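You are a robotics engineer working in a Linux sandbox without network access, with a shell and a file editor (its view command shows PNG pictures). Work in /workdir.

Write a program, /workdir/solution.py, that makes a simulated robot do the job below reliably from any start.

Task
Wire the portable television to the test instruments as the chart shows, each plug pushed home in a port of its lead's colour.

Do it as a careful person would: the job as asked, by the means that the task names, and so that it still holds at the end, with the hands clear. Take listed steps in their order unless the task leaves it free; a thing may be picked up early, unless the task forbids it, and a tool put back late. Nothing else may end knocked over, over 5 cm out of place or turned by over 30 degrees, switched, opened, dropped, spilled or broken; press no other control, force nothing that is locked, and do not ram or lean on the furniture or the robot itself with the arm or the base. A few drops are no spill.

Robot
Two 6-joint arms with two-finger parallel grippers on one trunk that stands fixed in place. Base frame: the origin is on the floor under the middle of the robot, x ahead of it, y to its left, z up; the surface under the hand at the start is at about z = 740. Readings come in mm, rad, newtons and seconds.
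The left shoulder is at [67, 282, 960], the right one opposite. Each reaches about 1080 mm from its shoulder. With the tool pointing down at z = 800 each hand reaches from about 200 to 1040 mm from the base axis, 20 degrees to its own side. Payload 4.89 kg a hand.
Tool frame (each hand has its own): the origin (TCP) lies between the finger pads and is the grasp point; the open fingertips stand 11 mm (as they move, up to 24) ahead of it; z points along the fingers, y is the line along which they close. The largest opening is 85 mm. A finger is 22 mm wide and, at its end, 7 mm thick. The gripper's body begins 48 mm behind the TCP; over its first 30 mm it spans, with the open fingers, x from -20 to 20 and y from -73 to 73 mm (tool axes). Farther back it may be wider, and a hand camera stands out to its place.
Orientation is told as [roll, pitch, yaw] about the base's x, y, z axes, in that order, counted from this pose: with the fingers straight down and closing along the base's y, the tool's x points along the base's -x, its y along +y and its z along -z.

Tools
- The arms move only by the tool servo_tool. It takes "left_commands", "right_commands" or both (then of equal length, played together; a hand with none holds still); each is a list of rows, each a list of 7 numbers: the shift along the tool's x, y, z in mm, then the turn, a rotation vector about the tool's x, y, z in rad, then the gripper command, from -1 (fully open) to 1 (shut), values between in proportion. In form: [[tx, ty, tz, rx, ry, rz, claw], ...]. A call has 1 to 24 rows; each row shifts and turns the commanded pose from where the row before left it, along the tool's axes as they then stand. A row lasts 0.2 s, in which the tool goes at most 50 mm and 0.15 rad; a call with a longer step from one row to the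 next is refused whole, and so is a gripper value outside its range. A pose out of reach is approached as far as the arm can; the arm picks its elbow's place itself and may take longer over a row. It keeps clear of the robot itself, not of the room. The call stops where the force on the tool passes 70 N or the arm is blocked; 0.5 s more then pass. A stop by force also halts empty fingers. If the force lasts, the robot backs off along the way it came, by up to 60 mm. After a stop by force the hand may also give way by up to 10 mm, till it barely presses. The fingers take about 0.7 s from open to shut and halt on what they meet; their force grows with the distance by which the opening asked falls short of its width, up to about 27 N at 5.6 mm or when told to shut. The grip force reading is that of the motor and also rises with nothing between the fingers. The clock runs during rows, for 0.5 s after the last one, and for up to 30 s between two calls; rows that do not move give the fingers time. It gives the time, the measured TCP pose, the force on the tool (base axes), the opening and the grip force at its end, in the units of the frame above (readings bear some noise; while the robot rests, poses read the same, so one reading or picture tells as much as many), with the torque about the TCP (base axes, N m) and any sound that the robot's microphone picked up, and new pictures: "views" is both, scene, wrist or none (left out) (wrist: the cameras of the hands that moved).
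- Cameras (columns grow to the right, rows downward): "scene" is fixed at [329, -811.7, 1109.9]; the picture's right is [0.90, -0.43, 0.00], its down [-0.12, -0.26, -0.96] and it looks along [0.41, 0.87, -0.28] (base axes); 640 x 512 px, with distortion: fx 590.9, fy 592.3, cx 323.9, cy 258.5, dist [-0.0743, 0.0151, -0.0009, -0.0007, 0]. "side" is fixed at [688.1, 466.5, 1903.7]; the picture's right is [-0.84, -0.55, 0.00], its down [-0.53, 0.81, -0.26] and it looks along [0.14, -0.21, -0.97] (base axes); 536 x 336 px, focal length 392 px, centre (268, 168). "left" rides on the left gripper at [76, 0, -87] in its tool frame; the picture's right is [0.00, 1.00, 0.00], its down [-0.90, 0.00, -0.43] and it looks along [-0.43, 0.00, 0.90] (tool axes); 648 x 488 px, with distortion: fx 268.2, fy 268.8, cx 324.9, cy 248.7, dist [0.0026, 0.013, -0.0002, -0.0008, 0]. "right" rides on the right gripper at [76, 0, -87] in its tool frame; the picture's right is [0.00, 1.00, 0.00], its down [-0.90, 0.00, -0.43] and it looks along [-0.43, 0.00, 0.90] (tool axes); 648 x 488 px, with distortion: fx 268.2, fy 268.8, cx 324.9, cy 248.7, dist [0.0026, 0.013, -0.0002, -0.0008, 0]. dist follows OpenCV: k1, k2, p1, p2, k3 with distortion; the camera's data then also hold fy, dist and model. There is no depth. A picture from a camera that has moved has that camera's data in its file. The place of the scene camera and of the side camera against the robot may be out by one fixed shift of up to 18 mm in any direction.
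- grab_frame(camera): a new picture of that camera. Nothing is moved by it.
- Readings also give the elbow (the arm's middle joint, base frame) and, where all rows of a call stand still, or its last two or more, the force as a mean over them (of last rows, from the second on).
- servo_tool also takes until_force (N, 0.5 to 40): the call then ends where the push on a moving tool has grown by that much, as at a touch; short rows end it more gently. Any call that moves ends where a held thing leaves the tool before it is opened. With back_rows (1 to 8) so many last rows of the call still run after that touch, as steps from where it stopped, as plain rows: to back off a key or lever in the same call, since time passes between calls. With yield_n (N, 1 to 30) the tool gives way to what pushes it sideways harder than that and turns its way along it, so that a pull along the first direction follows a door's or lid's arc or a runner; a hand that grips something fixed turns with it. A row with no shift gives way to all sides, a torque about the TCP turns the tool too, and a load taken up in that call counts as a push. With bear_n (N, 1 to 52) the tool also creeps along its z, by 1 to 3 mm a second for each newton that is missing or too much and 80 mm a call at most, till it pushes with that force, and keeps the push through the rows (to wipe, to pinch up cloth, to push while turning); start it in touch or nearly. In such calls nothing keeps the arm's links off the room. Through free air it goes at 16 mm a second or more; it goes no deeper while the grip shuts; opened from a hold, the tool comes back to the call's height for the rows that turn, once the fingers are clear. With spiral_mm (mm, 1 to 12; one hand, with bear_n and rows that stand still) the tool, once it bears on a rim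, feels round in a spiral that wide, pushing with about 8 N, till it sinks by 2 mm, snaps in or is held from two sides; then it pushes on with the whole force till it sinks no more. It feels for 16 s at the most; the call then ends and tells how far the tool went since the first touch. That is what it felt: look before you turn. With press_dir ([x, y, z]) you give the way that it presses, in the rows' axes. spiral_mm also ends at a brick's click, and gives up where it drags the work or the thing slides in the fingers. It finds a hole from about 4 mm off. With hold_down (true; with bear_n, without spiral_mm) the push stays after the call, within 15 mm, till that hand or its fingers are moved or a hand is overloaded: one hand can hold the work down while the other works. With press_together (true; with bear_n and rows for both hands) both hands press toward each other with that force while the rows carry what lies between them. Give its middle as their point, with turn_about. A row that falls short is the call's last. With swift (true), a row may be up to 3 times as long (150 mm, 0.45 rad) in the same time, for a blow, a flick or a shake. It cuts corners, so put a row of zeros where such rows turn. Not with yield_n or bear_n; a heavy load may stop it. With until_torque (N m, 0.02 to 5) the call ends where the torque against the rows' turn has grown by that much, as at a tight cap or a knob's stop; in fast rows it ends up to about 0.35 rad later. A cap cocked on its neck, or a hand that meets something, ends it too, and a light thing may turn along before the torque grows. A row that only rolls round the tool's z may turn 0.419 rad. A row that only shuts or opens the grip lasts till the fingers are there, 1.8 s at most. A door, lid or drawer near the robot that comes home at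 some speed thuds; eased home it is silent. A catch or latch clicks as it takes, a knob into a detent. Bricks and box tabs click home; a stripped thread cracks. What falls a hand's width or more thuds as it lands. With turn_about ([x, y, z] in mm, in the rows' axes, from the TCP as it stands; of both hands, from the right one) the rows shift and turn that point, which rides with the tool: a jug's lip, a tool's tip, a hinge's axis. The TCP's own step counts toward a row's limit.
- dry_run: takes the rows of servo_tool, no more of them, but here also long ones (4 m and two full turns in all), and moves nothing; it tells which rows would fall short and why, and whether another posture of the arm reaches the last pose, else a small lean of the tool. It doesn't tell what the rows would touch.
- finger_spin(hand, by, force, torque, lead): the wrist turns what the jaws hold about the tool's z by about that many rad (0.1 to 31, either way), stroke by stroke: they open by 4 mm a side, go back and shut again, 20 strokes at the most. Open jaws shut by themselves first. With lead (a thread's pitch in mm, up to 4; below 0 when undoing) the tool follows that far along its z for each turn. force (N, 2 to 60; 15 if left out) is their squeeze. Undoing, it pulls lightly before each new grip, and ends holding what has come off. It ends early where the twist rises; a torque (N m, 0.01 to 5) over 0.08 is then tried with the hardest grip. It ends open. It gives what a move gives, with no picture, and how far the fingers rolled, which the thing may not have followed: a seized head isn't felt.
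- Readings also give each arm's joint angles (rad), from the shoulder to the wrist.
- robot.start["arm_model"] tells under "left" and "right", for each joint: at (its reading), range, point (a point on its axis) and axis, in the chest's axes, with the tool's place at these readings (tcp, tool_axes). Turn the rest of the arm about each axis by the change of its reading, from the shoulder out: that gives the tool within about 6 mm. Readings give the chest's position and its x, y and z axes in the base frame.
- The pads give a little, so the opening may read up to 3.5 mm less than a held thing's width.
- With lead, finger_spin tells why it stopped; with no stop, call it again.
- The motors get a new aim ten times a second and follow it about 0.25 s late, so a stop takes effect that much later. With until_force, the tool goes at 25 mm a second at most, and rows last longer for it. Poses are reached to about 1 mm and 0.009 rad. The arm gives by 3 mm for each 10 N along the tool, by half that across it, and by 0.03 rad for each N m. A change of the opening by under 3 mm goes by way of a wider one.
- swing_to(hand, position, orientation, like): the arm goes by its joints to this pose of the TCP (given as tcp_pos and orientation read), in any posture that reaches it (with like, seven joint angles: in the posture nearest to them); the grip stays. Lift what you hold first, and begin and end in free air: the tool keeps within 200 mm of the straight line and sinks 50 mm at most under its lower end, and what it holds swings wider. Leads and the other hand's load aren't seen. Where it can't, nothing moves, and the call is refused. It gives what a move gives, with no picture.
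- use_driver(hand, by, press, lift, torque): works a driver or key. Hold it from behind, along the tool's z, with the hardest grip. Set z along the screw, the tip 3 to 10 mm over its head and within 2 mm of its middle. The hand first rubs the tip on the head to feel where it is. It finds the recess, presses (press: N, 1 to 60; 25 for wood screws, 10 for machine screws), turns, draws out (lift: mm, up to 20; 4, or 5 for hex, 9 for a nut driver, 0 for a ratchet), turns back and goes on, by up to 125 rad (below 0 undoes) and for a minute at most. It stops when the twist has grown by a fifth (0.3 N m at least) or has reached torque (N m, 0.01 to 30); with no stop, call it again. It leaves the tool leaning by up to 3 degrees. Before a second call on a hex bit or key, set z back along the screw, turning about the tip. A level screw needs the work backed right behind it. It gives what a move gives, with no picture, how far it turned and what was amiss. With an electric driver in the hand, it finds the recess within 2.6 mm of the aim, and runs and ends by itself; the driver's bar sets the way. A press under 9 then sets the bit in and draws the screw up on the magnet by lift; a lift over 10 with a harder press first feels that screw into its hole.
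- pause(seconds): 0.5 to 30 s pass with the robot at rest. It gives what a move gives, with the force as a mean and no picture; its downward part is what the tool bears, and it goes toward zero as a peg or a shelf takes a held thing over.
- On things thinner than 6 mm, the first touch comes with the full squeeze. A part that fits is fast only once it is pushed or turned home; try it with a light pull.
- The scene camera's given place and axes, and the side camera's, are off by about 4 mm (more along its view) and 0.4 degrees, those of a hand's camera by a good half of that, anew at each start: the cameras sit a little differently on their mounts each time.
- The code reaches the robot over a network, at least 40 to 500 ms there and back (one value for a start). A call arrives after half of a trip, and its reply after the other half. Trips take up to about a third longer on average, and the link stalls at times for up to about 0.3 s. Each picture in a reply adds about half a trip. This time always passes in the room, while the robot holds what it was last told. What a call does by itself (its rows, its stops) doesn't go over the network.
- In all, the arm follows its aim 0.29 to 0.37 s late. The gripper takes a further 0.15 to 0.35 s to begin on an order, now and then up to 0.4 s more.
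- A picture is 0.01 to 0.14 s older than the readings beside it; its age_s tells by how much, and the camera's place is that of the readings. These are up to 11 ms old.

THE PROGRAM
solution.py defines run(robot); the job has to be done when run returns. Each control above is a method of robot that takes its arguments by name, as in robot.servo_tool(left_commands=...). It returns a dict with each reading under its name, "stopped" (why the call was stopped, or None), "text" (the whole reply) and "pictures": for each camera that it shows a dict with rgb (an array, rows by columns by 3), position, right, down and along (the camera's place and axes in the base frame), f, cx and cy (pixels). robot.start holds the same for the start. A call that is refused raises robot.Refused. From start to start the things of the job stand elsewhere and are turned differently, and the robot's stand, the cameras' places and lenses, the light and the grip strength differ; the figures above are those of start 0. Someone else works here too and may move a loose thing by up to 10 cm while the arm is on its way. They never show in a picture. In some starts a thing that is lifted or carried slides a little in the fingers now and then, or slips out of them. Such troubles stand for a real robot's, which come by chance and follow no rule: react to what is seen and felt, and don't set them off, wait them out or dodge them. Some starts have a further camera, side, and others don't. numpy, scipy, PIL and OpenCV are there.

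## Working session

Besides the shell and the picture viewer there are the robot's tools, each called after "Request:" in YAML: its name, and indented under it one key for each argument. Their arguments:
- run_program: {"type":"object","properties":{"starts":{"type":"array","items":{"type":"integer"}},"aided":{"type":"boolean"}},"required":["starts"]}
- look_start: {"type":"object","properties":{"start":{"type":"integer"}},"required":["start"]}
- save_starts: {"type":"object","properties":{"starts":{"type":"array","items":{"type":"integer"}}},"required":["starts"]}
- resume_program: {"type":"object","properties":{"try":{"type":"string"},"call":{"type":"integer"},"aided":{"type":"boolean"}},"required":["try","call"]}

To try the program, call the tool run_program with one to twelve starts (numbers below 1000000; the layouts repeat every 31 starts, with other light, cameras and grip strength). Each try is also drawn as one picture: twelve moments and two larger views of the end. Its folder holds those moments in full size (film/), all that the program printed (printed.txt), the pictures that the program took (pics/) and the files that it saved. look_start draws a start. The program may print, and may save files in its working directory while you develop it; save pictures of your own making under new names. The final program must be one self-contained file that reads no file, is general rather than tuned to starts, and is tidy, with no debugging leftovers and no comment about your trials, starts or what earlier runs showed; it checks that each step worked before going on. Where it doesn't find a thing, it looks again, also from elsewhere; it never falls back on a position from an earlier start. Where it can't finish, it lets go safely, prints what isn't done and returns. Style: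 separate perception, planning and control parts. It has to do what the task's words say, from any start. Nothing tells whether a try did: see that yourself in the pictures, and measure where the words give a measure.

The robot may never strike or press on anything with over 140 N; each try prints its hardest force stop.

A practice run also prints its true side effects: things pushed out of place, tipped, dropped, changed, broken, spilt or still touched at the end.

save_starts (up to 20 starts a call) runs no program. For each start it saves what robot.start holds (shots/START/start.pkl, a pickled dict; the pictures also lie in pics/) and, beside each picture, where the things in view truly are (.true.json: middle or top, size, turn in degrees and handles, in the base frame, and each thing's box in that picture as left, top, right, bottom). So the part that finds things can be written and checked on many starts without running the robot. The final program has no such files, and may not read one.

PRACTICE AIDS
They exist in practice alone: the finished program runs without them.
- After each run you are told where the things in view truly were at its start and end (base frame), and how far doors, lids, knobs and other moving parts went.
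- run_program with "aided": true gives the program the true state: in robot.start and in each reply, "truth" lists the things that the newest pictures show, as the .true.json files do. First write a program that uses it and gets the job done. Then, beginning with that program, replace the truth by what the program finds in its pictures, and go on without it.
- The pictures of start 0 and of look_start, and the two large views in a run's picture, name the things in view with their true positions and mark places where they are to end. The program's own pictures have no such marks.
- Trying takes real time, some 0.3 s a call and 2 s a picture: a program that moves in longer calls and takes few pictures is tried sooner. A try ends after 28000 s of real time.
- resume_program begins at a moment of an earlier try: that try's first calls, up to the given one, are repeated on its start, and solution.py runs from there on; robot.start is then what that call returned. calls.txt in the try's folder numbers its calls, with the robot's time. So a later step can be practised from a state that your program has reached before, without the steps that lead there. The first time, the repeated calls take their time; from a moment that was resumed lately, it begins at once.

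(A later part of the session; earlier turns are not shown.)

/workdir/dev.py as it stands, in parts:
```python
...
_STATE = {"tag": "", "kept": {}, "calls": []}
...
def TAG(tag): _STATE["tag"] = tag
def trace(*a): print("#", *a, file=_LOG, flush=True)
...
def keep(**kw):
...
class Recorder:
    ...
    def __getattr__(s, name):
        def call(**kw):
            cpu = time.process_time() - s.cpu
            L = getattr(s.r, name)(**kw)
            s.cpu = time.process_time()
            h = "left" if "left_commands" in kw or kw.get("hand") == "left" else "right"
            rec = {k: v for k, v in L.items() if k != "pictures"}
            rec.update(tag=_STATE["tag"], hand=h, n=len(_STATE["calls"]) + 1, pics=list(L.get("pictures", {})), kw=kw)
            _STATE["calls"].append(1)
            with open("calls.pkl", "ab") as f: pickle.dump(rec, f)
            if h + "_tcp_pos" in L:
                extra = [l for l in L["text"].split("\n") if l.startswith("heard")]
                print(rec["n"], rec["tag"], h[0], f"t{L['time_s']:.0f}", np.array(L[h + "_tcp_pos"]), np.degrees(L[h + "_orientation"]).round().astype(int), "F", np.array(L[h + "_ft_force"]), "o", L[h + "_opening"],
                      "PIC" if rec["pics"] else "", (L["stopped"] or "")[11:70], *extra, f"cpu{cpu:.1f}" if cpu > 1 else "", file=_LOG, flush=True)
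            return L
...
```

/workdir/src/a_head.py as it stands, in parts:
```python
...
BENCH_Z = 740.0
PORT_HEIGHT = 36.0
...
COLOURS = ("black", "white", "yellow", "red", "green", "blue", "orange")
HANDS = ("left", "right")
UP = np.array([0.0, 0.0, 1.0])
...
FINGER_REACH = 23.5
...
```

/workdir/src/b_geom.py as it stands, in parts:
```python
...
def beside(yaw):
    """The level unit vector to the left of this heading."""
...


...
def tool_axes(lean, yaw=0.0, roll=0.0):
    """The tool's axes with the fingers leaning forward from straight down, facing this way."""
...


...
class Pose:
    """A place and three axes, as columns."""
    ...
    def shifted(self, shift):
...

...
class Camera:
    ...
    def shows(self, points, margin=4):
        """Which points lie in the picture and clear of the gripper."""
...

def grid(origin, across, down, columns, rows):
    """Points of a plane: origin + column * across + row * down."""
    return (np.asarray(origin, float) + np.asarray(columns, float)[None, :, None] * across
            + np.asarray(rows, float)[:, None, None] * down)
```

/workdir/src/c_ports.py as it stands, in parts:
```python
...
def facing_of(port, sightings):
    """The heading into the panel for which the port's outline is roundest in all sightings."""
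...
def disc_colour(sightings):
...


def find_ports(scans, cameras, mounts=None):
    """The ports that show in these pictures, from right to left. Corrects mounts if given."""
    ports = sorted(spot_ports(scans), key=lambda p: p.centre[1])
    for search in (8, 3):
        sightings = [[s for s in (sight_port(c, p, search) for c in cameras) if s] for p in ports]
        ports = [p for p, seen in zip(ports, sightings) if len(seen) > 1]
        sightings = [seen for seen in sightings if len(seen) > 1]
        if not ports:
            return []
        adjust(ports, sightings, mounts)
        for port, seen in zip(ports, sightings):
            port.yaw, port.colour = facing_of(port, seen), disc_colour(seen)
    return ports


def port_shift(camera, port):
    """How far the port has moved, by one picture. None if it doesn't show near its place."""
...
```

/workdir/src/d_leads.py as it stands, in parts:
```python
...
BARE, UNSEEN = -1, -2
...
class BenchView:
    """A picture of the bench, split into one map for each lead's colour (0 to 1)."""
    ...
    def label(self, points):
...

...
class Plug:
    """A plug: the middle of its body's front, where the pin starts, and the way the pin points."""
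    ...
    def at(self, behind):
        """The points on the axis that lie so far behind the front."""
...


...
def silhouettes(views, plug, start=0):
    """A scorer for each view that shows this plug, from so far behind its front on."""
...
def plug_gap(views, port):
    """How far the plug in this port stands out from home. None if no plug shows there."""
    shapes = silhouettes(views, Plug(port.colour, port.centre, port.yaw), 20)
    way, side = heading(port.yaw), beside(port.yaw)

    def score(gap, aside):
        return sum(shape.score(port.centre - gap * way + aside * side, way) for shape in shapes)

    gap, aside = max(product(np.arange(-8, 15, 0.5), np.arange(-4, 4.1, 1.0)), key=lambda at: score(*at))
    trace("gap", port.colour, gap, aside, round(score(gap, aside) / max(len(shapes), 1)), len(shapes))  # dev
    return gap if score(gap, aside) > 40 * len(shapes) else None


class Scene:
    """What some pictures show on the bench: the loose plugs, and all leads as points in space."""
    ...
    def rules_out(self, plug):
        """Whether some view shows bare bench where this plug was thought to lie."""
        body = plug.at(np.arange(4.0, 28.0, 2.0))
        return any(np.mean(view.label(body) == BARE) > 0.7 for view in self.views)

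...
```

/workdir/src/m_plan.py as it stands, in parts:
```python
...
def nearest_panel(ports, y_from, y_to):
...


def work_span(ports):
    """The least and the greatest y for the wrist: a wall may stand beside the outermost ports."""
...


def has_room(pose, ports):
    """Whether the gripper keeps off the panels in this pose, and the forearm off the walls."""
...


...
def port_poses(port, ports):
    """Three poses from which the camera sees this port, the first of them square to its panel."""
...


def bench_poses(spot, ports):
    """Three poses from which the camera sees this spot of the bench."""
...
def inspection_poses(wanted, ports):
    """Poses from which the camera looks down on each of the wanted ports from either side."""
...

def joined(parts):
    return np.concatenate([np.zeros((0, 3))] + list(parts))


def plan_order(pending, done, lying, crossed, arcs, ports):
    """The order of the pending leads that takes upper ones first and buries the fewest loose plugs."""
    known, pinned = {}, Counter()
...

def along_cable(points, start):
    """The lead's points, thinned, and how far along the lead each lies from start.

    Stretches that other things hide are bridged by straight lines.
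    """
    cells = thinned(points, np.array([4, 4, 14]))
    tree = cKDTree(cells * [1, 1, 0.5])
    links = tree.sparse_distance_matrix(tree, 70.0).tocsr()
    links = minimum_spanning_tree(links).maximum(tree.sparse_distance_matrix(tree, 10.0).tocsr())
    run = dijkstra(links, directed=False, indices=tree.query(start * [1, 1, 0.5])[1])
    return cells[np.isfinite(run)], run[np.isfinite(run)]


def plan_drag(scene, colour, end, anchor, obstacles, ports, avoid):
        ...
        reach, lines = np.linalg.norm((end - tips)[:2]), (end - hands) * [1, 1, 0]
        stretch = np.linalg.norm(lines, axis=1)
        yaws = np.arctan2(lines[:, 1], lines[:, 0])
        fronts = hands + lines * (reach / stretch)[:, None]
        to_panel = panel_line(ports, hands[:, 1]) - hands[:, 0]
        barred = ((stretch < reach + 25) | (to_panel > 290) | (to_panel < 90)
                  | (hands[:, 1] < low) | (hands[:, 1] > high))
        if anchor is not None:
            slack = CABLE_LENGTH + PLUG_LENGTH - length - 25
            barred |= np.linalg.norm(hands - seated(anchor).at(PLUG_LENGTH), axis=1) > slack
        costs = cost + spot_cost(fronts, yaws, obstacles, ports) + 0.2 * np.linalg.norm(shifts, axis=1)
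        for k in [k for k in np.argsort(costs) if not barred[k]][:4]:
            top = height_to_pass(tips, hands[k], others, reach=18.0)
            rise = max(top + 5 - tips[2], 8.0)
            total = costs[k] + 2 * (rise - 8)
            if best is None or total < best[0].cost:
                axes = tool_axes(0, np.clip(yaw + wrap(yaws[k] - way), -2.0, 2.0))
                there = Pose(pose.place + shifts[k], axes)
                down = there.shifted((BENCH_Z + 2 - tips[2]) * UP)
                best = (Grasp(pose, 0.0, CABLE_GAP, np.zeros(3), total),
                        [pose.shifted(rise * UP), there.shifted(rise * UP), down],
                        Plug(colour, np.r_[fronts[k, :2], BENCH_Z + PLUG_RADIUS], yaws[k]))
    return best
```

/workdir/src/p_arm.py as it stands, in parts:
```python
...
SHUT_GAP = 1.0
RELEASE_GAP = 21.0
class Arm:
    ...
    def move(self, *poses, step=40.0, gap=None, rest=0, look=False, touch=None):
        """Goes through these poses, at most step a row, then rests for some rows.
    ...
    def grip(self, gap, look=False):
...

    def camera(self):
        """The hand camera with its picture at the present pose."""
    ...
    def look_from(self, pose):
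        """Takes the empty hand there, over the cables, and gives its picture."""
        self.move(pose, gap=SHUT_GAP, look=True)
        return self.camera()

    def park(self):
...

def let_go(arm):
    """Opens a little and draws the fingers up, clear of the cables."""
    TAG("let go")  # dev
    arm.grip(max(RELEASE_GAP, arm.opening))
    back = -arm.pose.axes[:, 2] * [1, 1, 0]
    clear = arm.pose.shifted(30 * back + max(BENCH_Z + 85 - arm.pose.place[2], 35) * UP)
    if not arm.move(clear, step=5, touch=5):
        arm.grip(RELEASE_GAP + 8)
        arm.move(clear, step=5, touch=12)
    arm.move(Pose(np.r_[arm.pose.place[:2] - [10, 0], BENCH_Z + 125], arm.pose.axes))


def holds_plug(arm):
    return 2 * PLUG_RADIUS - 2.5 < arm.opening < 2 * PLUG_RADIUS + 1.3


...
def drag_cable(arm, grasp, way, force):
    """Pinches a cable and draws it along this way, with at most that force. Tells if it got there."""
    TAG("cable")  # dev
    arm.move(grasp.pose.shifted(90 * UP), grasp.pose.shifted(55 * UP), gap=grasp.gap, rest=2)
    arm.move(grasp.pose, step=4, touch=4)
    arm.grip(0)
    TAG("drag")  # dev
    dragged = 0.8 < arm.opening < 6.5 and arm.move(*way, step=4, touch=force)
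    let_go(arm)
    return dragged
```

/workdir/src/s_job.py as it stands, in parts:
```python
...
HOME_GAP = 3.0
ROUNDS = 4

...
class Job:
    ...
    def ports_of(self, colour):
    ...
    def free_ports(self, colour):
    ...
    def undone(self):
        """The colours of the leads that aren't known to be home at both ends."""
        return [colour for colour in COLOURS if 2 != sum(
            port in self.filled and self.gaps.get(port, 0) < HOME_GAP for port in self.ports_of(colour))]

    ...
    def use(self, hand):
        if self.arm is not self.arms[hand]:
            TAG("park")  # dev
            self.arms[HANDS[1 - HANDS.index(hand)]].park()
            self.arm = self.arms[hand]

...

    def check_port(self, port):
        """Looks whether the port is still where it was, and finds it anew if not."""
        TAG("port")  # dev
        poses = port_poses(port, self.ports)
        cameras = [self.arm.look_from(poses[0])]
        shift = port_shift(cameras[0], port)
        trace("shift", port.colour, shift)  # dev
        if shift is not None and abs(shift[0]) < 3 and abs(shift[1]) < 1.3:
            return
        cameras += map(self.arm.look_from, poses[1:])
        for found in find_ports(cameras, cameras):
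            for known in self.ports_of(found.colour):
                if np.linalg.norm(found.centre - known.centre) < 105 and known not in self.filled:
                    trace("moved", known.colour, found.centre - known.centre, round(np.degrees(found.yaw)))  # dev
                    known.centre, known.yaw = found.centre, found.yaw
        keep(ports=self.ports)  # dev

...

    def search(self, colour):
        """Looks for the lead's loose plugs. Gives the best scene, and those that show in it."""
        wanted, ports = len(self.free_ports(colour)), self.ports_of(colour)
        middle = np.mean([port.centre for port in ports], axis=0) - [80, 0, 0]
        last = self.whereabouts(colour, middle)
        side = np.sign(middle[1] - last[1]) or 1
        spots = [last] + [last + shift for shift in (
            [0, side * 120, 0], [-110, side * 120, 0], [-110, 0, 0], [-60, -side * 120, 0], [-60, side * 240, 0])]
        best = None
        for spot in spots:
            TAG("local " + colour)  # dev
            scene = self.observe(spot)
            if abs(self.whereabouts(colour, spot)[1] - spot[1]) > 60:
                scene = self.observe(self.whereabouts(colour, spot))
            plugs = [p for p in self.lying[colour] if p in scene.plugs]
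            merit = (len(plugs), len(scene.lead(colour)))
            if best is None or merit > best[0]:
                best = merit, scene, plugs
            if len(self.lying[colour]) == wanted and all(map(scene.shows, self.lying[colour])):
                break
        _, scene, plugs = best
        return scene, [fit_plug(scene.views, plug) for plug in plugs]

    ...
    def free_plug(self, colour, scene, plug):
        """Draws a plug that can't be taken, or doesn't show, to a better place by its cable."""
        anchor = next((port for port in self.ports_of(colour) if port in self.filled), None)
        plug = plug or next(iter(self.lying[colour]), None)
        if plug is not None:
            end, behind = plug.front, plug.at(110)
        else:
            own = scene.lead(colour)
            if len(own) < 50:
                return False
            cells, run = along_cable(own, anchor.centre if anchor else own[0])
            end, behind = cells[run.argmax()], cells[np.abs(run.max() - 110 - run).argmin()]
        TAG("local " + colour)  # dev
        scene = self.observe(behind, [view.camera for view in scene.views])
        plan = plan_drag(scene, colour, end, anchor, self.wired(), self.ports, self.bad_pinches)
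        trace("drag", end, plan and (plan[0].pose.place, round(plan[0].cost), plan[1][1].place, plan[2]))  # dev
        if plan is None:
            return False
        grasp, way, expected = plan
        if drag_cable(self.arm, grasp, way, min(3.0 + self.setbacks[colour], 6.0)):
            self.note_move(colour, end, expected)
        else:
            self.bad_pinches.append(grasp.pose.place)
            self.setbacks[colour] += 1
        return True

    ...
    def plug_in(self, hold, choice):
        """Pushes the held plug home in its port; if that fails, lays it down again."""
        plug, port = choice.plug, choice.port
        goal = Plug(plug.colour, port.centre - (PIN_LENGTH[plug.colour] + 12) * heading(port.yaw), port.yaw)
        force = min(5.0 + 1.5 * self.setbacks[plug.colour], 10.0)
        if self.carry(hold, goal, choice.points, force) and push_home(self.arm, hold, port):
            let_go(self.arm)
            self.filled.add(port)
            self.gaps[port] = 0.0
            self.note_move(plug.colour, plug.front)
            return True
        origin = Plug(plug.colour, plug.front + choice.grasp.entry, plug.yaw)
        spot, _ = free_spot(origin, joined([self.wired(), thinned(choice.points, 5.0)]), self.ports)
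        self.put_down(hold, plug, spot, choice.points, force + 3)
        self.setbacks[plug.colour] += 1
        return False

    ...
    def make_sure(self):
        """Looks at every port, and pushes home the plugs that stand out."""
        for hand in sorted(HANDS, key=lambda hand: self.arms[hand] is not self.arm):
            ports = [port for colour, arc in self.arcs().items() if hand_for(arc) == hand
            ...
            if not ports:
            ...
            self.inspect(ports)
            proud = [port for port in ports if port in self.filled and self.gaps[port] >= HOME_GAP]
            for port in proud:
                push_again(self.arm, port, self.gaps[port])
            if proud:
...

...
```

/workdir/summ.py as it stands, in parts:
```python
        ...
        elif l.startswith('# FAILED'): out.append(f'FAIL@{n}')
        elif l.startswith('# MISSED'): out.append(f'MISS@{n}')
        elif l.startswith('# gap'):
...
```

View /workdir/v/b.png

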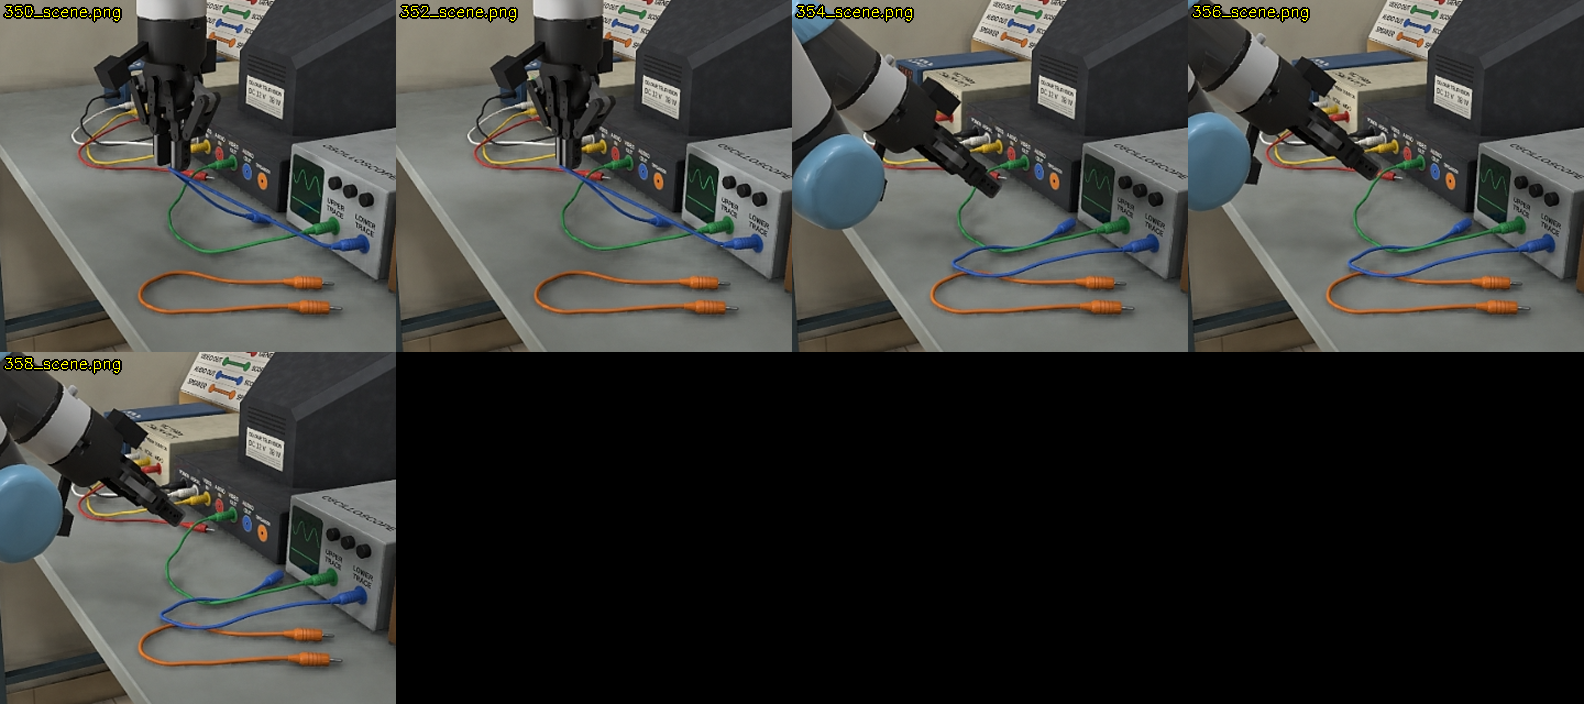

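```bash
cd /workdir && python3 - <<'E'
def sub(p,a,b,n=1):
    s=open(p).read(); assert s.count(a)==n,(p,a,s.count(a)); open(p,'w').write(s.replace(a,b))
# ---- control
p='src/p_arm.py'
s=open(p).read()
i=s.index('def let_go(arm):'); j=s.index('def holds_plug(arm):')
s=s[:i]+'''def let_go(arm, ease=(0, 0, 0)):
    """Opens a little, shifts by ease, and draws the fingers up, clear of the cables."""
    TAG("let go")  # dev
    arm.grip(max(RELEASE_GAP, arm.opening))
    eased, back = arm.pose.shifted(ease), -arm.pose.axes[:, 2] * [1, 1, 0]
    clear = eased.shifted(30 * back + max(BENCH_Z + 85 - eased.place[2], 35) * UP)
    high = Pose(np.r_[clear.place[:2] - [10, 0], BENCH_Z + 125], clear.axes)
    if not arm.move(eased, clear, high, step=6, touch=4.5) and arm.pose.place[2] < BENCH_Z + 80:
        arm.grip(RELEASE_GAP + 8)
        arm.move(clear, high, step=6, touch=9)


def is_caught(arm):
    """Whether a cable pulls at the fingers, or lies between them once they are shut."""
    if np.linalg.norm(arm.force) < 3 and arm.opening > SHUT_GAP:
        TAG("empty?")  # dev
        arm.grip(SHUT_GAP)
    return np.linalg.norm(arm.force) > 3 or arm.opening > SHUT_GAP


def shed(arm, poses):
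    """Lets a caught cable slide off the open fingers, in one of these poses after another."""
    for k, pose in enumerate(poses):
        TAG("shed"); trace("SHED")  # dev
        arm.move(pose, pose.shifted(-40 * pose.axes[:, 2]), gap=40, touch=5 + 2 * k)
        if not is_caught(arm):
            return


'''+s[j:]
i=s.index('    dragged = 0.8 <')
s=s[:i]+'''    dragged = 0.8 < arm.opening < 6.5 and arm.move(*way, step=4, touch=force)
    arm.move(Pose(np.r_[arm.pose.place[:2], BENCH_Z + 2 + FINGER_REACH], arm.pose.axes), step=4, touch=3)
    back = (grasp.pose.place - arm.pose.place) * [1, 1, 0]
    let_go(arm, back * 18 / max(np.linalg.norm(back), 18))
    return dragged
'''
open(p,'w').write(s)
sub(p,'''        """Takes the empty hand there, over the cables, and gives its picture."""''','''        """Takes the empty hand there, through free air, and gives its picture."""''')
# ---- planning
p='src/m_plan.py'
sub(p,'''                down = there.shifted((BENCH_Z + 2 - tips[2]) * UP)
''','')
sub(p,'[pose.shifted(rise * UP), there.shifted(rise * UP), down],','[pose.shifted(rise * UP), there.shifted(rise * UP)],')
sub(p,'PLUG_LENGTH - length - 25','PLUG_LENGTH - length - 35')
sub(p,'''def along_cable(points, start):''','''def shedding_poses(pose, ports):
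    """Poses near this one with the fingers slanting toward the panels, where the cables hang from."""
    y = np.clip(pose.place[1], *work_span(ports))
    x = min(pose.place[0] + 20, nearest_panel(ports, y - 60, y + 60) - 60)
    poses = [Pose(np.array([x, y, BENCH_Z + 90]), tool_axes(0.85, yaw)) for yaw in (0, -0.7, 0.7)]
    return [pose for pose in poses if has_room(pose, ports)]


def along_cable(points, start):''')
# ---- perception
p='src/d_leads.py'
sub(p,'''        body = plug.at(np.arange(4.0, 28.0, 2.0))
        return any(np.mean(view.label(body) == BARE) > 0.7 for view in self.views)''','''        body = joined(plug.at(np.arange(4.0, 28.0, 2.0)) + aside * beside(plug.yaw) for aside in (-4.5, 0, 4.5))
        return any(np.mean(view.label(body) == BARE) > 0.6 for view in self.views)''')
sub('src/m_plan.py','''def joined(parts):
    return np.concatenate([np.zeros((0, 3))] + list(parts))


''','')
sub('src/b_geom.py','''def grid(origin,''','''def joined(parts):
    """One array of all the points in these parts."""
    return np.concatenate([np.zeros((0, 3))] + list(parts))


def grid(origin,''')
sub('src/c_ports.py','''            port.yaw, port.colour = facing_of(port, seen), disc_colour(seen)
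    return ports''','''            port.yaw, port.colour = facing_of(port, seen), disc_colour(seen)
    return [port for port in ports if abs(port.centre[2] - BENCH_Z - PORT_HEIGHT) < 2]''')
# ---- job
p='src/s_job.py'
s=open(p).read()
i=s.index('    def check_port(self, port):'); j=s.index('    def search(self, colour):')
s=s[:i]+'''    def free_fingers(self):
        if self.ports and is_caught(self.arm):
            shed(self.arm, shedding_poses(self.arm.pose, self.ports))

    def look(self, poses):
        """Pictures from these poses, reached with empty fingers and without pulling at anything."""
        cameras = []
        for pose in poses:
            tag = _STATE["tag"]  # dev
            self.free_fingers()
            TAG(tag)  # dev
            if not self.arm.move(pose, gap=SHUT_GAP, look=True, touch=5):
                shed(self.arm, shedding_poses(self.arm.pose, self.ports))
                TAG(tag)  # dev
                self.arm.move(pose, gap=SHUT_GAP, look=True, touch=8)
            cameras.append(self.arm.camera())
        return cameras

    def check_port(self, port):
        """Looks whether the port is still where it was, and finds it anew if not. Tells if it was seen."""
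        TAG("port")  # dev
        poses = port_poses(port, self.ports)
        cameras = self.look(poses[:1])
        shift = port_shift(cameras[0], port)
        trace("shift", port.colour, shift)  # dev
        if shift is not None and abs(shift[0]) < 3 and abs(shift[1]) < 1.3:
            return True
        cameras += self.look(poses[1:])
        seen = set()
        for found in find_ports(cameras, cameras):
            for known in self.ports_of(found.colour):
                distance = np.linalg.norm(found.centre - known.centre)
                if distance < 105:
                    seen.add(known)
                if 1.2 < distance < 105:
                    trace("moved", known.colour, found.centre - known.centre, round(np.degrees(found.yaw)))  # dev
                    known.centre, known.yaw = found.centre, found.yaw
        keep(ports=self.ports)  # dev
        return port in seen

    def inspect(self, ports):
        """Looks which of these ports hold a plug, and how far each plug stands out."""
        TAG("inspect")  # dev
        poses = inspection_poses(ports, self.ports)
        poses = poses[::-1] if self.arm.pose.place[1] > np.mean([p.place[1] for p in poses]) else poses
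        views = [BenchView(camera, self.ports) for camera in self.look(poses)]
        for port in ports:
            gap = plug_gap(views, port)
            if gap is None and port in self.filled:
                if not self.check_port(port):
                    self.gaps.pop(port, None)
                    continue
                gap = plug_gap(views, port)
            if gap is None:
                self.filled.discard(port)
            else:
                self.filled.add(port)
                self.gaps[port] = gap

    def observe(self, spot, earlier=()):
        """Looks at the bench round this spot, and notes the loose plugs there."""
        poses = bench_poses(spot, self.ports)
        poses = poses[::-1] if self.arm.pose.place[1] > spot[1] else poses
        scene = Scene([*earlier, *self.look(poses)], self.ports)
        for colour in COLOURS:
            seen = [p for p in scene.plugs if p.colour == colour and scene.shows(p)]
            kept = [p for p in self.lying[colour] if not scene.rules_out(p)
                    and all(np.linalg.norm(p.at(15) - q.at(15)) > 20 for q in seen)]
            for plug in filter(scene.shows, kept):
                plug.score = min(plug.score, 0.5)
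            plugs = sorted(seen + kept, key=lambda p: -p.score)
            self.lying[colour] = plugs[:len(self.free_ports(colour))]
        trace("seen", [p for p in scene.plugs if scene.shows(p)])  # dev
        return scene

'''+s[j:]
open(p,'w').write(s)
sub(p,'''            port in self.filled and self.gaps.get(port, 0) < HOME_GAP for''','''            port in self.filled and self.gaps.get(port, HOME_GAP) < HOME_GAP for''')
sub(p,'''            proud = [port for port in ports if port in self.filled and self.gaps[port] >= HOME_GAP]
            for port in proud:
''','''            proud = [port for port in ports if port in self.filled and self.gaps.get(port, 0) >= HOME_GAP]
            for port in proud:
                self.free_fingers()
''')
sub(p,'''            TAG("park")  # dev
            self.arms[HANDS[1 - HANDS.index(hand)]].park()
''','''            self.free_fingers()
            TAG("park")  # dev
            self.arms[HANDS[1 - HANDS.index(hand)]].park()
''')
sub(p,'''            let_go(self.arm)
        TAG("park")  # dev
''','''            let_go(self.arm)
        self.free_fingers()
        TAG("park")  # dev
''')
sub(p,'''        plug = plug or next(iter(self.lying[colour]), None)
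''','''        if plug is None and anchor is None:
            plug = next(iter(self.lying[colour]), None)
''')
sub(p,'ROUNDS = 4','ROUNDS = 3')
sub('src/d_leads.py','''    shapes = silhouettes(views, Plug(port.colour, port.centre, port.yaw), 20)
''','''    views = [view for view in views if abs(view.camera.place[1] - port.centre[1]) < 120]
    shapes = silhouettes(views, Plug(port.colour, port.centre, port.yaw), 20)
''')
sub('dev.py','''            cpu = time.process_time() - s.cpu
''','''            if len(_STATE["calls"]) == 900: _STATE["calls"].append(1); raise s.Refused("call cap")
            cpu = time.process_time() - s.cpu
''')
sub('summ.py',"""        elif l.startswith('# MISSED')""","""        elif l.startswith('# SHED'): out.append(f'SHED@{n}')
        elif l.startswith('# MISSED')""")
E
python3 build.py
```

```text
1825 lines
```

Request:
run_program:
  starts: [37,1,3,9,11,12,13,14,15,6]

```text
start 37: the program ran to its end; ended at 1648 s after 527 calls; force stops 0; side effects: none; picture: runs/012_start37/film.png
truly, at the start (base frame, mm): black test lead middle [698.0, 317.0, 743.0]; black plug middle [795.0, 380.0, 746.0], turned -69.0 degrees; black plug middle [812.0, 335.0, 746.0], turned -69.0 degrees; white test lead middle [703.0, 206.0, 743.0]; white plug middle [803.0, 264.0, 746.0], turned -71.0 degrees; white plug middle [818.0, 219.0, 746.0], turned -71.0 degrees; yellow test lead middle [631.0, 149.0, 743.0]; yellow plug middle [764.0, 163.0, 747.0], turned -86.0 degrees; yellow plug middle [719.0, 89.0, 746.0], turned -105.0 degrees; red test lead middle [719.0, 31.0, 743.0]; red plug middle [835.0, -8.0, 746.0], turned -116.0 degrees; red plug middle [805.0, -38.0, 746.0], turned -118.0 degrees; green test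 lead middle [629.0, -125.0, 744.0]; green plug middle [739.0, -79.0, 746.0], turned -79.0 degrees; green plug middle [744.0, -129.0, 747.0], turned -81.0 degrees; blue test lead middle [679.0, -173.0, 743.0]
truly, at the end (base frame, mm): black test lead middle [787.0, 247.0, 763.0]; black plug middle [868.0, 392.0, 776.0], turned -86.0 degrees; black plug middle [875.0, 117.0, 776.0], turned -91.0 degrees; white test lead middle [784.0, 207.0, 760.0]; white plug middle [876.0, 307.0, 776.0], turned -90.0 degrees; white plug middle [875.0, 78.0, 776.0], turned -91.0 degrees; yellow test lead middle [778.0, 151.0, 758.0]; yellow plug middle [878.0, 262.0, 776.0], turned -90.0 degrees; yellow plug middle [877.0, 39.0, 776.0], turned -91.0 degrees; red test lead middle [776.0, 109.0, 759.0]; red plug middle [876.0, 217.0, 776.0], turned -90.0 degrees; red plug middle [877.0, 0.0, 776.0], turned -90.0 degrees; green test lead middle [779.0, -156.0, 757.0]; green plug middle [877.0, -39.0, 776.0], turned -90.0 degrees; green plug middle [877.0, -269.0, 776.0], turned -90.0 degrees; blue test lead middle [783.0, -194.0, 759.0]
All leads are plugged in and were seen to be home.

start 1: the program ran to its end; ended at 1102 s after 358 calls; force stops 0; side effects: none; picture: runs/012_start1/film.png
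truly, at the start (base frame, mm): black test lead middle [730.0, 302.0, 743.0]; black plug middle [836.0, 346.0, 746.0], turned -80.0 degrees; black plug middle [845.0, 299.0, 746.0], turned -80.0 degrees; white test lead middle [679.0, 191.0, 743.0]; white plug middle [788.0, 231.0, 746.0], turned -82.0 degrees; white plug middle [794.0, 183.0, 746.0], turned -82.0 degrees; yellow test lead middle [681.0, 61.0, 744.0]; yellow plug middle [789.0, 124.0, 746.0], turned -68.0 degrees; yellow plug middle [789.0, 76.0, 746.0], turned -68.0 degrees; red test lead middle [664.0, 6.0, 745.0]; red plug middle [793.0, -3.0, 746.0], turned -98.0 degrees; red plug middle [756.0, -42.0, 746.0], turned -102.0 degrees; green test lead middle [630.0, -49.0, 742.0]; green plug middle [737.0, -92.0, 746.0], turned -123.0 degrees; green plug middle [714.0, -132.0, 746.0], turned -124.0 degrees; blue test lead middle [620.0, -227.0, 741.0]
truly, at the end (base frame, mm): black test lead middle [815.0, 251.0, 771.0]; black plug middle [875.0, 117.0, 776.0], turned -91.0 degrees; black plug middle [875.0, 387.0, 776.0], turned -88.0 degrees; white test lead middle [782.0, 197.0, 757.0]; white plug middle [876.0, 307.0, 776.0], turned -90.0 degrees; white plug middle [876.0, 78.0, 776.0], turned -90.0 degrees; yellow test lead middle [800.0, 167.0, 763.0]; yellow plug middle [878.0, 262.0, 776.0], turned -90.0 degrees; yellow plug middle [877.0, 39.0, 776.0], turned -91.0 degrees; red test lead middle [786.0, 116.0, 765.0]; red plug middle [876.0, 216.0, 776.0], turned -89.0 degrees; red plug middle [877.0, 0.0, 776.0], turned -91.0 degrees; green test lead middle [779.0, -154.0, 759.0]; green plug middle [877.0, -39.0, 776.0], turned -90.0 degrees; green plug middle [877.0, -270.0, 776.0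], turned -90.0 degrees; blue test lead middle [782.0, -197.0, 758.0]
All leads are plugged in and were seen to be home.

start 3: the program ran to its end; ended at 1165 s after 363 calls; force stops 0; side effects: none; picture: runs/012_start3/film.png
truly, at the start (base frame, mm): black test lead middle [715.0, 343.0, 743.0]; black plug middle [799.0, 422.0, 746.0], turned -59.0 degrees; black plug middle [824.0, 381.0, 746.0], turned -59.0 degrees; white test lead middle [729.0, 244.0, 743.0]; white plug middle [841.0, 274.0, 746.0], turned -85.0 degrees; white plug middle [842.0, 226.0, 746.0], turned -86.0 degrees; yellow test lead middle [672.0, 142.0, 745.0]; yellow plug middle [788.0, 161.0, 746.0], turned 104.0 degrees; yellow plug middle [772.0, 114.0, 748.0], turned 66.0 degrees; red test lead middle [666.0, -8.0, 743.0]; red plug middle [776.0, 33.0, 746.0], turned -81.0 degrees; red plug middle [783.0, -14.0, 746.0], turned -82.0 degrees; green test lead middle [713.0, -84.0, 743.0]; green plug middle [825.0, -48.0, 746.0], turned -83.0 degrees; green plug middle [829.0, -96.0, 746.0], turned -84.0 degrees; blue test lead middle [650.0, -254.0, 743.0]
truly, at the end (base frame, mm): black test lead middle [792.0, 244.0, 763.0]; black plug middle [875.0, 388.0, 776.0], turned -90.0 degrees; black plug middle [875.0, 117.0, 776.0], turned -91.0 degrees; white test lead middle [785.0, 206.0, 757.0]; white plug middle [876.0, 307.0, 776.0], turned -90.0 degrees; white plug middle [876.0, 78.0, 776.0], turned -90.0 degrees; yellow test lead middle [807.0, 150.0, 772.0]; yellow plug middle [877.0, 262.0, 776.0], turned 90.0 degrees; yellow plug middle [877.0, 39.0, 776.0], turned 89.0 degrees; red test lead middle [777.0, 109.0, 759.0]; red plug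 middle [878.0, 217.0, 776.0], turned -90.0 degrees; red plug middle [877.0, 0.0, 776.0], turned -91.0 degrees; green test lead middle [779.0, -154.0, 757.0]; green plug middle [877.0, -39.0, 776.0], turned -90.0 degrees; green plug middle [877.0, -270.0, 776.0], turned -90.0 degrees; blue test lead middle [782.0, -199.0, 759.0]
All leads are plugged in and were seen to be home.

start 9: the program ran to its end; ended at 1153 s after 364 calls; force stops 0; side effects: none; picture: runs/012_start9/film.png
truly, at the start (base frame, mm): black test lead middle [730.0, 371.0, 743.0]; black plug middle [841.0, 401.0, 746.0], turned -87.0 degrees; black plug middle [843.0, 353.0, 746.0], turned -87.0 degrees; white test lead middle [664.0, 257.0, 743.0]; white plug middle [779.0, 278.0, 746.0], turned -90.0 degrees; white plug middle [774.0, 229.0, 746.0], turned -91.0 degrees; yellow test lead middle [707.0, 162.0, 743.0]; yellow plug middle [822.0, 183.0, 746.0], turned -90.0 degrees; yellow plug middle [822.0, 141.0, 746.0], turned -89.0 degrees; red test lead middle [653.0, 10.0, 744.0]; red plug middle [771.0, 38.0, 746.0], turned -88.0 degrees; red plug middle [763.0, -23.0, 749.0], turned -93.0 degrees; green test lead middle [711.0, -39.0, 743.0]; green plug middle [825.0, -62.0, 746.0], turned -113.0 degrees; green plug middle [807.0, -106.0, 746.0], turned -114.0 degrees; blue test lead middle [656.0, -155.0, 743.0]
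truly, at the end (base frame, mm): black test lead middle [789.0, 253.0, 764.0]; black plug middle [875.0, 388.0, 776.0], turned -90.0 degrees; black plug middle [875.0, 117.0, 776.0], turned -91.0 degrees; white test lead middle [779.0, 185.0, 759.0]; white plug middle [876.0, 306.0, 776.0], turned -89.0 degrees; white plug middle [876.0, 78.0, 776.0], turned -90.0 degrees; yellow test lead middle [780.0, 160.0, 758.0]; yellow plug middle [878.0, 262.0, 776.0], turned -90.0 degrees; yellow plug middle [878.0, 39.0, 776.0], turned -91.0 degrees; red test lead middle [776.0, 108.0, 760.0]; red plug middle [878.0, 217.0, 776.0], turned -90.0 degrees; red plug middle [877.0, 0.0, 776.0], turned -90.0 degrees; green test lead middle [780.0, -154.0, 757.0]; green plug middle [878.0, -39.0, 776.0], turned -90.0 degrees; green plug middle [877.0, -270.0, 776.0], turned -90.0 degrees; blue test lead middle [782.0, -198.0, 759.0]
All leads are plugged in and were seen to be home.

start 11: the program ran to its end; ended at 1336 s after 378 calls; force stops 0; side effects: none; picture: runs/012_start11/film.png
truly, at the start (base frame, mm): black test lead middle [676.0, 385.0, 744.0]; black plug middle [791.0, 420.0, 746.0], turned -83.0 degrees; black plug middle [784.0, 376.0, 746.0], turned -85.0 degrees; white test lead middle [715.0, 321.0, 744.0]; white plug middle [830.0, 331.0, 746.0], turned -96.0 degrees; white plug middle [824.0, 283.0, 746.0], turned -97.0 degrees; yellow test lead middle [698.0, 176.0, 743.0]; yellow plug middle [815.0, 188.0, 746.0], turned -96.0 degrees; yellow plug middle [810.0, 141.0, 746.0], turned -96.0 degrees; red test lead middle [710.0, -19.0, 743.0]; red plug middle [810.0, 42.0, 746.0], turned -71.0 degrees; red plug middle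 [826.0, -3.0, 746.0], turned -71.0 degrees; green test lead middle [697.0, -78.0, 744.0]; green plug middle [811.0, -52.0, 746.0], turned -85.0 degrees; green plug middle [812.0, -100.0, 746.0], turned -90.0 degrees; blue test lead middle [687.0, -200.0, 743.0]
truly, at the end (base frame, mm): black test lead middle [790.0, 302.0, 761.0]; black plug middle [875.0, 437.0, 776.0], turned -89.0 degrees; black plug middle [875.0, 167.0, 776.0], turned -91.0 degrees; white test lead middle [779.0, 245.0, 757.0]; white plug middle [876.0, 356.0, 776.0], turned -89.0 degrees; white plug middle [875.0, 128.0, 776.0], turned -92.0 degrees; yellow test lead middle [780.0, 207.0, 757.0]; yellow plug middle [877.0, 312.0, 776.0], turned -90.0 degrees; yellow plug middle [878.0, 89.0, 776.0], turned -90.0 degrees; red test lead middle [782.0, 152.0, 770.0]; red plug middle [877.0, 50.0, 776.0], turned 90.0 degrees; red plug middle [878.0, 267.0, 776.0], turned -90.0 degrees; green test lead middle [780.0, -110.0, 757.0]; green plug middle [877.0, 11.0, 776.0], turned -89.0 degrees; green plug middle [877.0, -220.0, 776.0], turned -90.0 degrees; blue test lead middle [785.0, -137.0, 761.0]
All leads are plugged in and were seen to be home.

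start 12: the program ran to its end; ended at 1212 s after 374 calls; force stops 0; side effects: none; picture: runs/012_start12/film.png
truly, at the start (base frame, mm): black test lead middle [705.0, 370.0, 743.0]; black plug middle [819.0, 380.0, 746.0], turned -97.0 degrees; black plug middle [814.0, 333.0, 746.0], turned -97.0 degrees; white test lead middle [701.0, 169.0, 743.0]; white plug middle [805.0, 219.0, 746.0], turned -76.0 degrees; white plug middle [816.0, 173.0, 746.0], turned -75.0 degrees; yellow test lead middle [694.0, 136.0, 745.0]; yellow plug middle [802.0, 59.0, 746.0], turned -130.0 degrees; yellow plug middle [752.0, 57.0, 746.0], turned -125.0 degrees; red test lead middle [668.0, -25.0, 743.0]; red plug middle [784.0, -40.0, 746.0], turned -109.0 degrees; red plug middle [768.0, -85.0, 746.0], turned -109.0 degrees; green test lead middle [691.0, -126.0, 743.0]; green plug middle [807.0, -131.0, 746.0], turned -104.0 degrees; green plug middle [796.0, -178.0, 746.0], turned -104.0 degrees; blue test lead middle [639.0, -307.0, 744.0]
truly, at the end (base frame, mm): black test lead middle [785.0, 200.0, 763.0]; black plug middle [875.0, 338.0, 776.0], turned -90.0 degrees; black plug middle [861.0, 61.0, 776.0], turned -89.0 degrees; white test lead middle [774.0, 141.0, 757.0]; white plug middle [876.0, 257.0, 776.0], turned -90.0 degrees; white plug middle [862.0, 22.0, 776.0], turned -89.0 degrees; yellow test lead middle [773.0, 98.0, 758.0]; yellow plug middle [877.0, 212.0, 776.0], turned -89.0 degrees; yellow plug middle [865.0, -17.0, 776.0], turned -89.0 degrees; red test lead middle [772.0, 59.0, 761.0]; red plug middle [877.0, 167.0, 776.0], turned -90.0 degrees; red plug middle [866.0, -56.0, 776.0], turned -89.0 degrees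; green test lead middle [774.0, -207.0, 759.0]; green plug middle [867.0, -95.0, 776.0], turned -88.0 degrees; green plug middle [877.0, -320.0, 776.0], turned -90.0 degrees; blue test lead middle [793.0, -257.0, 766.0]
All leads are plugged in and were seen to be home.

start 13: the program ran to its end; ended at 1104 s after 365 calls; force stops 0; side effects: none; picture: runs/012_start13/film.png
truly, at the start (base frame, mm): black test lead middle [722.0, 275.0, 743.0]; black plug middle [816.0, 341.0, 746.0], turned -67.0 degrees; black plug middle [835.0, 296.0, 746.0], turned -67.0 degrees; white test lead middle [692.0, 176.0, 743.0]; white plug middle [811.0, 199.0, 746.0], turned -89.0 degrees; white plug middle [798.0, 152.0, 746.0], turned -89.0 degrees; yellow test lead middle [722.0, 78.0, 743.0]; yellow plug middle [830.0, 117.0, 746.0], turned -79.0 degrees; yellow plug middle [841.0, 71.0, 746.0], turned -86.0 degrees; red test lead middle [649.0, -1.0, 743.0]; red plug middle [766.0, 10.0, 746.0], turned -97.0 degrees; red plug middle [760.0, -37.0, 746.0], turned -97.0 degrees; green test lead middle [717.0, -107.0, 743.0]; green plug middle [832.0, -90.0, 746.0], turned -93.0 degrees; green plug middle [830.0, -137.0, 746.0], turned -93.0 degrees; blue test lead middle [655.0, -222.0, 743.0]
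truly, at the end (base frame, mm): black test lead middle [789.0, 202.0, 764.0]; black plug middle [875.0, 337.0, 776.0], turned -89.0 degrees; black plug middle [875.0, 67.0, 776.0], turned -91.0 degrees; white test lead middle [780.0, 130.0, 760.0]; white plug middle [876.0, 256.0, 776.0], turned -89.0 degrees; white plug middle [874.0, 28.0, 776.0], turned -90.0 degrees; yellow test lead middle [779.0, 99.0, 759.0]; yellow plug middle [876.0, 212.0, 776.0], turned -90.0 degrees; yellow plug middle [877.0, -11.0, 776.0], turned -91.0 degrees; red test lead middle [780.0, 74.0, 762.0]; red plug middle [878.0, 167.0, 776.0], turned -90.0 degrees; red plug middle [877.0, -50.0, 776.0], turned -91.0 degrees; green test lead middle [779.0, -206.0, 757.0]; green plug middle [877.0, -89.0, 776.0], turned -90.0 degrees; green plug middle [877.0, -320.0, 776.0], turned -90.0 degrees; blue test lead middle [782.0, -247.0, 759.0]
All leads are plugged in and were seen to be home.

start 14: the program ran to its end; ended at 1131 s after 342 calls; force stops 0; side effects: none; picture: runs/012_start14/film.png
truly, at the start (base frame, mm): black test lead middle [667.0, 377.0, 743.0]; black plug middle [782.0, 379.0, 746.0], turned -101.0 degrees; black plug middle [773.0, 332.0, 746.0], turned -101.0 degrees; white test lead middle [677.0, 285.0, 743.0]; white plug middle [792.0, 281.0, 746.0], turned -104.0 degrees; white plug middle [781.0, 234.0, 746.0], turned -104.0 degrees; yellow test lead middle [709.0, 108.0, 743.0]; yellow plug middle [798.0, 184.0, 746.0], turned -61.0 degrees; yellow plug middle [821.0, 141.0, 746.0], turned -61.0 degrees; red test lead middle [684.0, -5.0, 745.0]; red plug middle [785.0, 38.0, 746.0], turned -81.0 degrees; red plug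 middle [806.0, -3.0, 746.0], turned -85.0 degrees; green test lead middle [688.0, -50.0, 743.0]; green plug middle [803.0, -74.0, 746.0], turned -113.0 degrees; green plug middle [784.0, -118.0, 746.0], turned -114.0 degrees; blue test lead middle [617.0, -260.0, 740.0]
truly, at the end (base frame, mm): black test lead middle [776.0, 249.0, 762.0]; black plug middle [856.0, 388.0, 776.0], turned -89.0 degrees; black plug middle [865.0, 113.0, 776.0], turned -90.0 degrees; white test lead middle [775.0, 193.0, 758.0]; white plug middle [875.0, 306.0, 776.0], turned -89.0 degrees; white plug middle [866.0, 74.0, 776.0], turned -90.0 degrees; yellow test lead middle [780.0, 159.0, 758.0]; yellow plug middle [878.0, 262.0, 776.0], turned -90.0 degrees; yellow plug middle [868.0, 35.0, 776.0], turned -89.0 degrees; red test lead middle [772.0, 108.0, 760.0]; red plug middle [878.0, 216.0, 776.0], turned -90.0 degrees; red plug middle [869.0, -4.0, 776.0], turned -90.0 degrees; green test lead middle [774.0, -158.0, 758.0]; green plug middle [869.0, -43.0, 776.0], turned -89.0 degrees; green plug middle [877.0, -270.0, 776.0], turned -90.0 degrees; blue test lead middle [789.0, -198.0, 769.0]
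All leads are plugged in and were seen to be home.

start 15: the program ran to its end; ended at 1179 s after 375 calls; force stops 0; side effects: none; picture: runs/012_start15/film.png
truly, at the start (base frame, mm): black test lead middle [713.0, 300.0, 743.0]; black plug middle [780.0, 386.0, 746.0], turned -56.0 degrees; black plug middle [828.0, 345.0, 746.0], turned -56.0 degrees; white test lead middle [719.0, 275.0, 745.0]; white plug middle [840.0, 274.0, 747.0], turned -96.0 degrees; white plug middle [817.0, 228.0, 746.0], turned -102.0 degrees; yellow test lead middle [680.0, 108.0, 743.0]; yellow plug middle [787.0, 156.0, 746.0], turned -78.0 degrees; yellow plug middle [797.0, 109.0, 746.0], turned -78.0 degrees; red test lead middle [703.0, 4.0, 743.0]; red plug middle [819.0, 18.0, 746.0], turned -95.0 degrees; red plug middle [814.0, -30.0, 746.0], turned -95.0 degrees; green test lead middle [699.0, -167.0, 743.0]; green plug middle [783.0, -85.0, 746.0], turned -58.0 degrees; green plug middle [809.0, -126.0, 746.0], turned -58.0 degrees; blue test lead middle [717.0, -294.0, 743.0]
truly, at the end (base frame, mm): black test lead middle [789.0, 252.0, 763.0]; black plug middle [875.0, 387.0, 776.0], turned -89.0 degrees; black plug middle [875.0, 117.0, 776.0], turned -91.0 degrees; white test lead middle [779.0, 192.0, 759.0]; white plug middle [876.0, 306.0, 776.0], turned -90.0 degrees; white plug middle [875.0, 78.0, 776.0], turned -91.0 degrees; yellow test lead middle [778.0, 150.0, 757.0]; yellow plug middle [878.0, 261.0, 776.0], turned -90.0 degrees; yellow plug middle [878.0, 39.0, 776.0], turned -90.0 degrees; red test lead middle [776.0, 110.0, 759.0]; red plug middle [878.0, 217.0, 776.0], turned -90.0 degrees; red plug middle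 [877.0, 0.0, 776.0], turned -90.0 degrees; green test lead middle [779.0, -154.0, 757.0]; green plug middle [877.0, -39.0, 776.0], turned -90.0 degrees; green plug middle [877.0, -270.0, 776.0], turned -90.0 degrees; blue test lead middle [781.0, -199.0, 759.0]
All leads are plugged in and were seen to be home.

start 6: the program ran to its end; ended at 1445 s after 418 calls; force stops 0; side effects: none; picture: runs/012_start6/film.png
truly, at the start (base frame, mm): black test lead middle [698.0, 317.0, 743.0]; black plug middle [795.0, 380.0, 746.0], turned -69.0 degrees; black plug middle [812.0, 335.0, 746.0], turned -69.0 degrees; white test lead middle [703.0, 206.0, 743.0]; white plug middle [803.0, 264.0, 746.0], turned -71.0 degrees; white plug middle [818.0, 219.0, 746.0], turned -71.0 degrees; yellow test lead middle [631.0, 149.0, 743.0]; yellow plug middle [764.0, 163.0, 747.0], turned -86.0 degrees; yellow plug middle [719.0, 89.0, 746.0], turned -105.0 degrees; red test lead middle [719.0, 31.0, 743.0]; red plug middle [835.0, -8.0, 746.0], turned -116.0 degrees; red plug middle [805.0, -38.0, 746.0], turned -118.0 degrees; green test lead middle [629.0, -125.0, 744.0]; green plug middle [739.0, -79.0, 746.0], turned -79.0 degrees; green plug middle [744.0, -129.0, 747.0], turned -81.0 degrees; blue test lead middle [679.0, -173.0, 743.0]
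truly, at the end (base frame, mm): black test lead middle [787.0, 247.0, 763.0]; black plug middle [868.0, 392.0, 776.0], turned -86.0 degrees; black plug middle [875.0, 117.0, 776.0], turned -91.0 degrees; white test lead middle [784.0, 207.0, 760.0]; white plug middle [874.0, 307.0, 777.0], turned -90.0 degrees; white plug middle [876.0, 78.0, 776.0], turned -91.0 degrees; yellow test lead middle [777.0, 149.0, 758.0]; yellow plug middle [877.0, 261.0, 776.0], turned -89.0 degrees; yellow plug middle [878.0, 39.0, 776.0], turned -90.0 degrees; red test lead middle [776.0, 110.0, 759.0]; red plug middle [878.0, 217.0, 776.0], turned -90.0 degrees; red plug middle [877.0, 0.0, 776.0], turned -91.0 degrees; green test lead middle [779.0, -156.0, 757.0]; green plug middle [877.0, -39.0, 776.0], turned -90.0 degrees; green plug middle [877.0, -269.0, 776.0], turned -90.0 degrees; blue test lead middle [782.0, -189.0, 760.0]
All leads are plugged in and were seen to be home.
```

```bash
cd /workdir; python3 summ.py 012 | cut -c1-1200
```

```text
start1 | WHI st:yel@27 st:bla@41 S S | YEL S S | BLA S S | RED S S | BLU S S | GRE S S | ORA S S == All leads are plugged in and were seen to be home.
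start3 | YEL S S | WHI S S | BLA S S | RED S S | BLU st:gre@194 st:ora@208 S S | GRE S S | ORA S S == All leads are plugged in and were seen to be home.
start6 | YEL st:whi@27 S S | BLA S S | WHI S S | RED S S | GRE st:blu@205 lay!@213 S S | BLU S DRAG@297 DRAG@320 drag!@325 SHED@329 S | ORA S S gap:whi2.0/100@417 == All leads are plugged in and were seen to be home.
start9 | WHI S S | YEL S S | BLA S S | RED S DRAG@173 S | BLU st:gre@206 S S | GRE down!@268 S S | ORA S S == All leads are plugged in and were seen to be home.
start11 | BLU st:gre@28 st:gre@42 S S | GRE st:red@86 S S | WHI st:yel@143 S S | YEL S S | BLA S S | RED S S | ORA S S == All leads are plugged in and were seen to be home.
start12 | YEL S S | WHI S S | BLA S S | RED S S | GRE st:blu@200 st:blu@214 S S | ORA S S | BLU S S == All leads are plugged in and were seen to be home.
start13 | WHI S S | RED S S | YEL S S | BLA S S | GRE st:blu@193 S S | ORA st:blu@251 S S | BLU S S gap:whi2.0/146@364 == All leads are plugged in and were seen to be home.
start14 | WHI S down!@51 S | YEL st:red@67 st:red@70 S S | BLA S S | RED S S | GRE S S | BLU S S | ORA S S == All leads are plugged in and were seen to be home.
start15 | WHI st:yel@27 st:yel@41 S S | YEL S S | BLA S S | RED S S | BLU st:gre@222 S S | GRE S S | ORA S S == All leads are plugged in and were seen to be home.
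start37 | YEL st:whi@27 S S | BLA S S | WHI S S | RED S S | GRE st:blu@206 S S | BLU S MISS@300 DRAG@307 DRAG@330 drag!@334 MISS@357 DRAG@373 drag!@377 -4 -5 -14 -14 -5 -14 -14 FAIL@437 gap:blu-8.0/-68@442 S | ORA S S == All leads are plugged in and were seen to be home.
```

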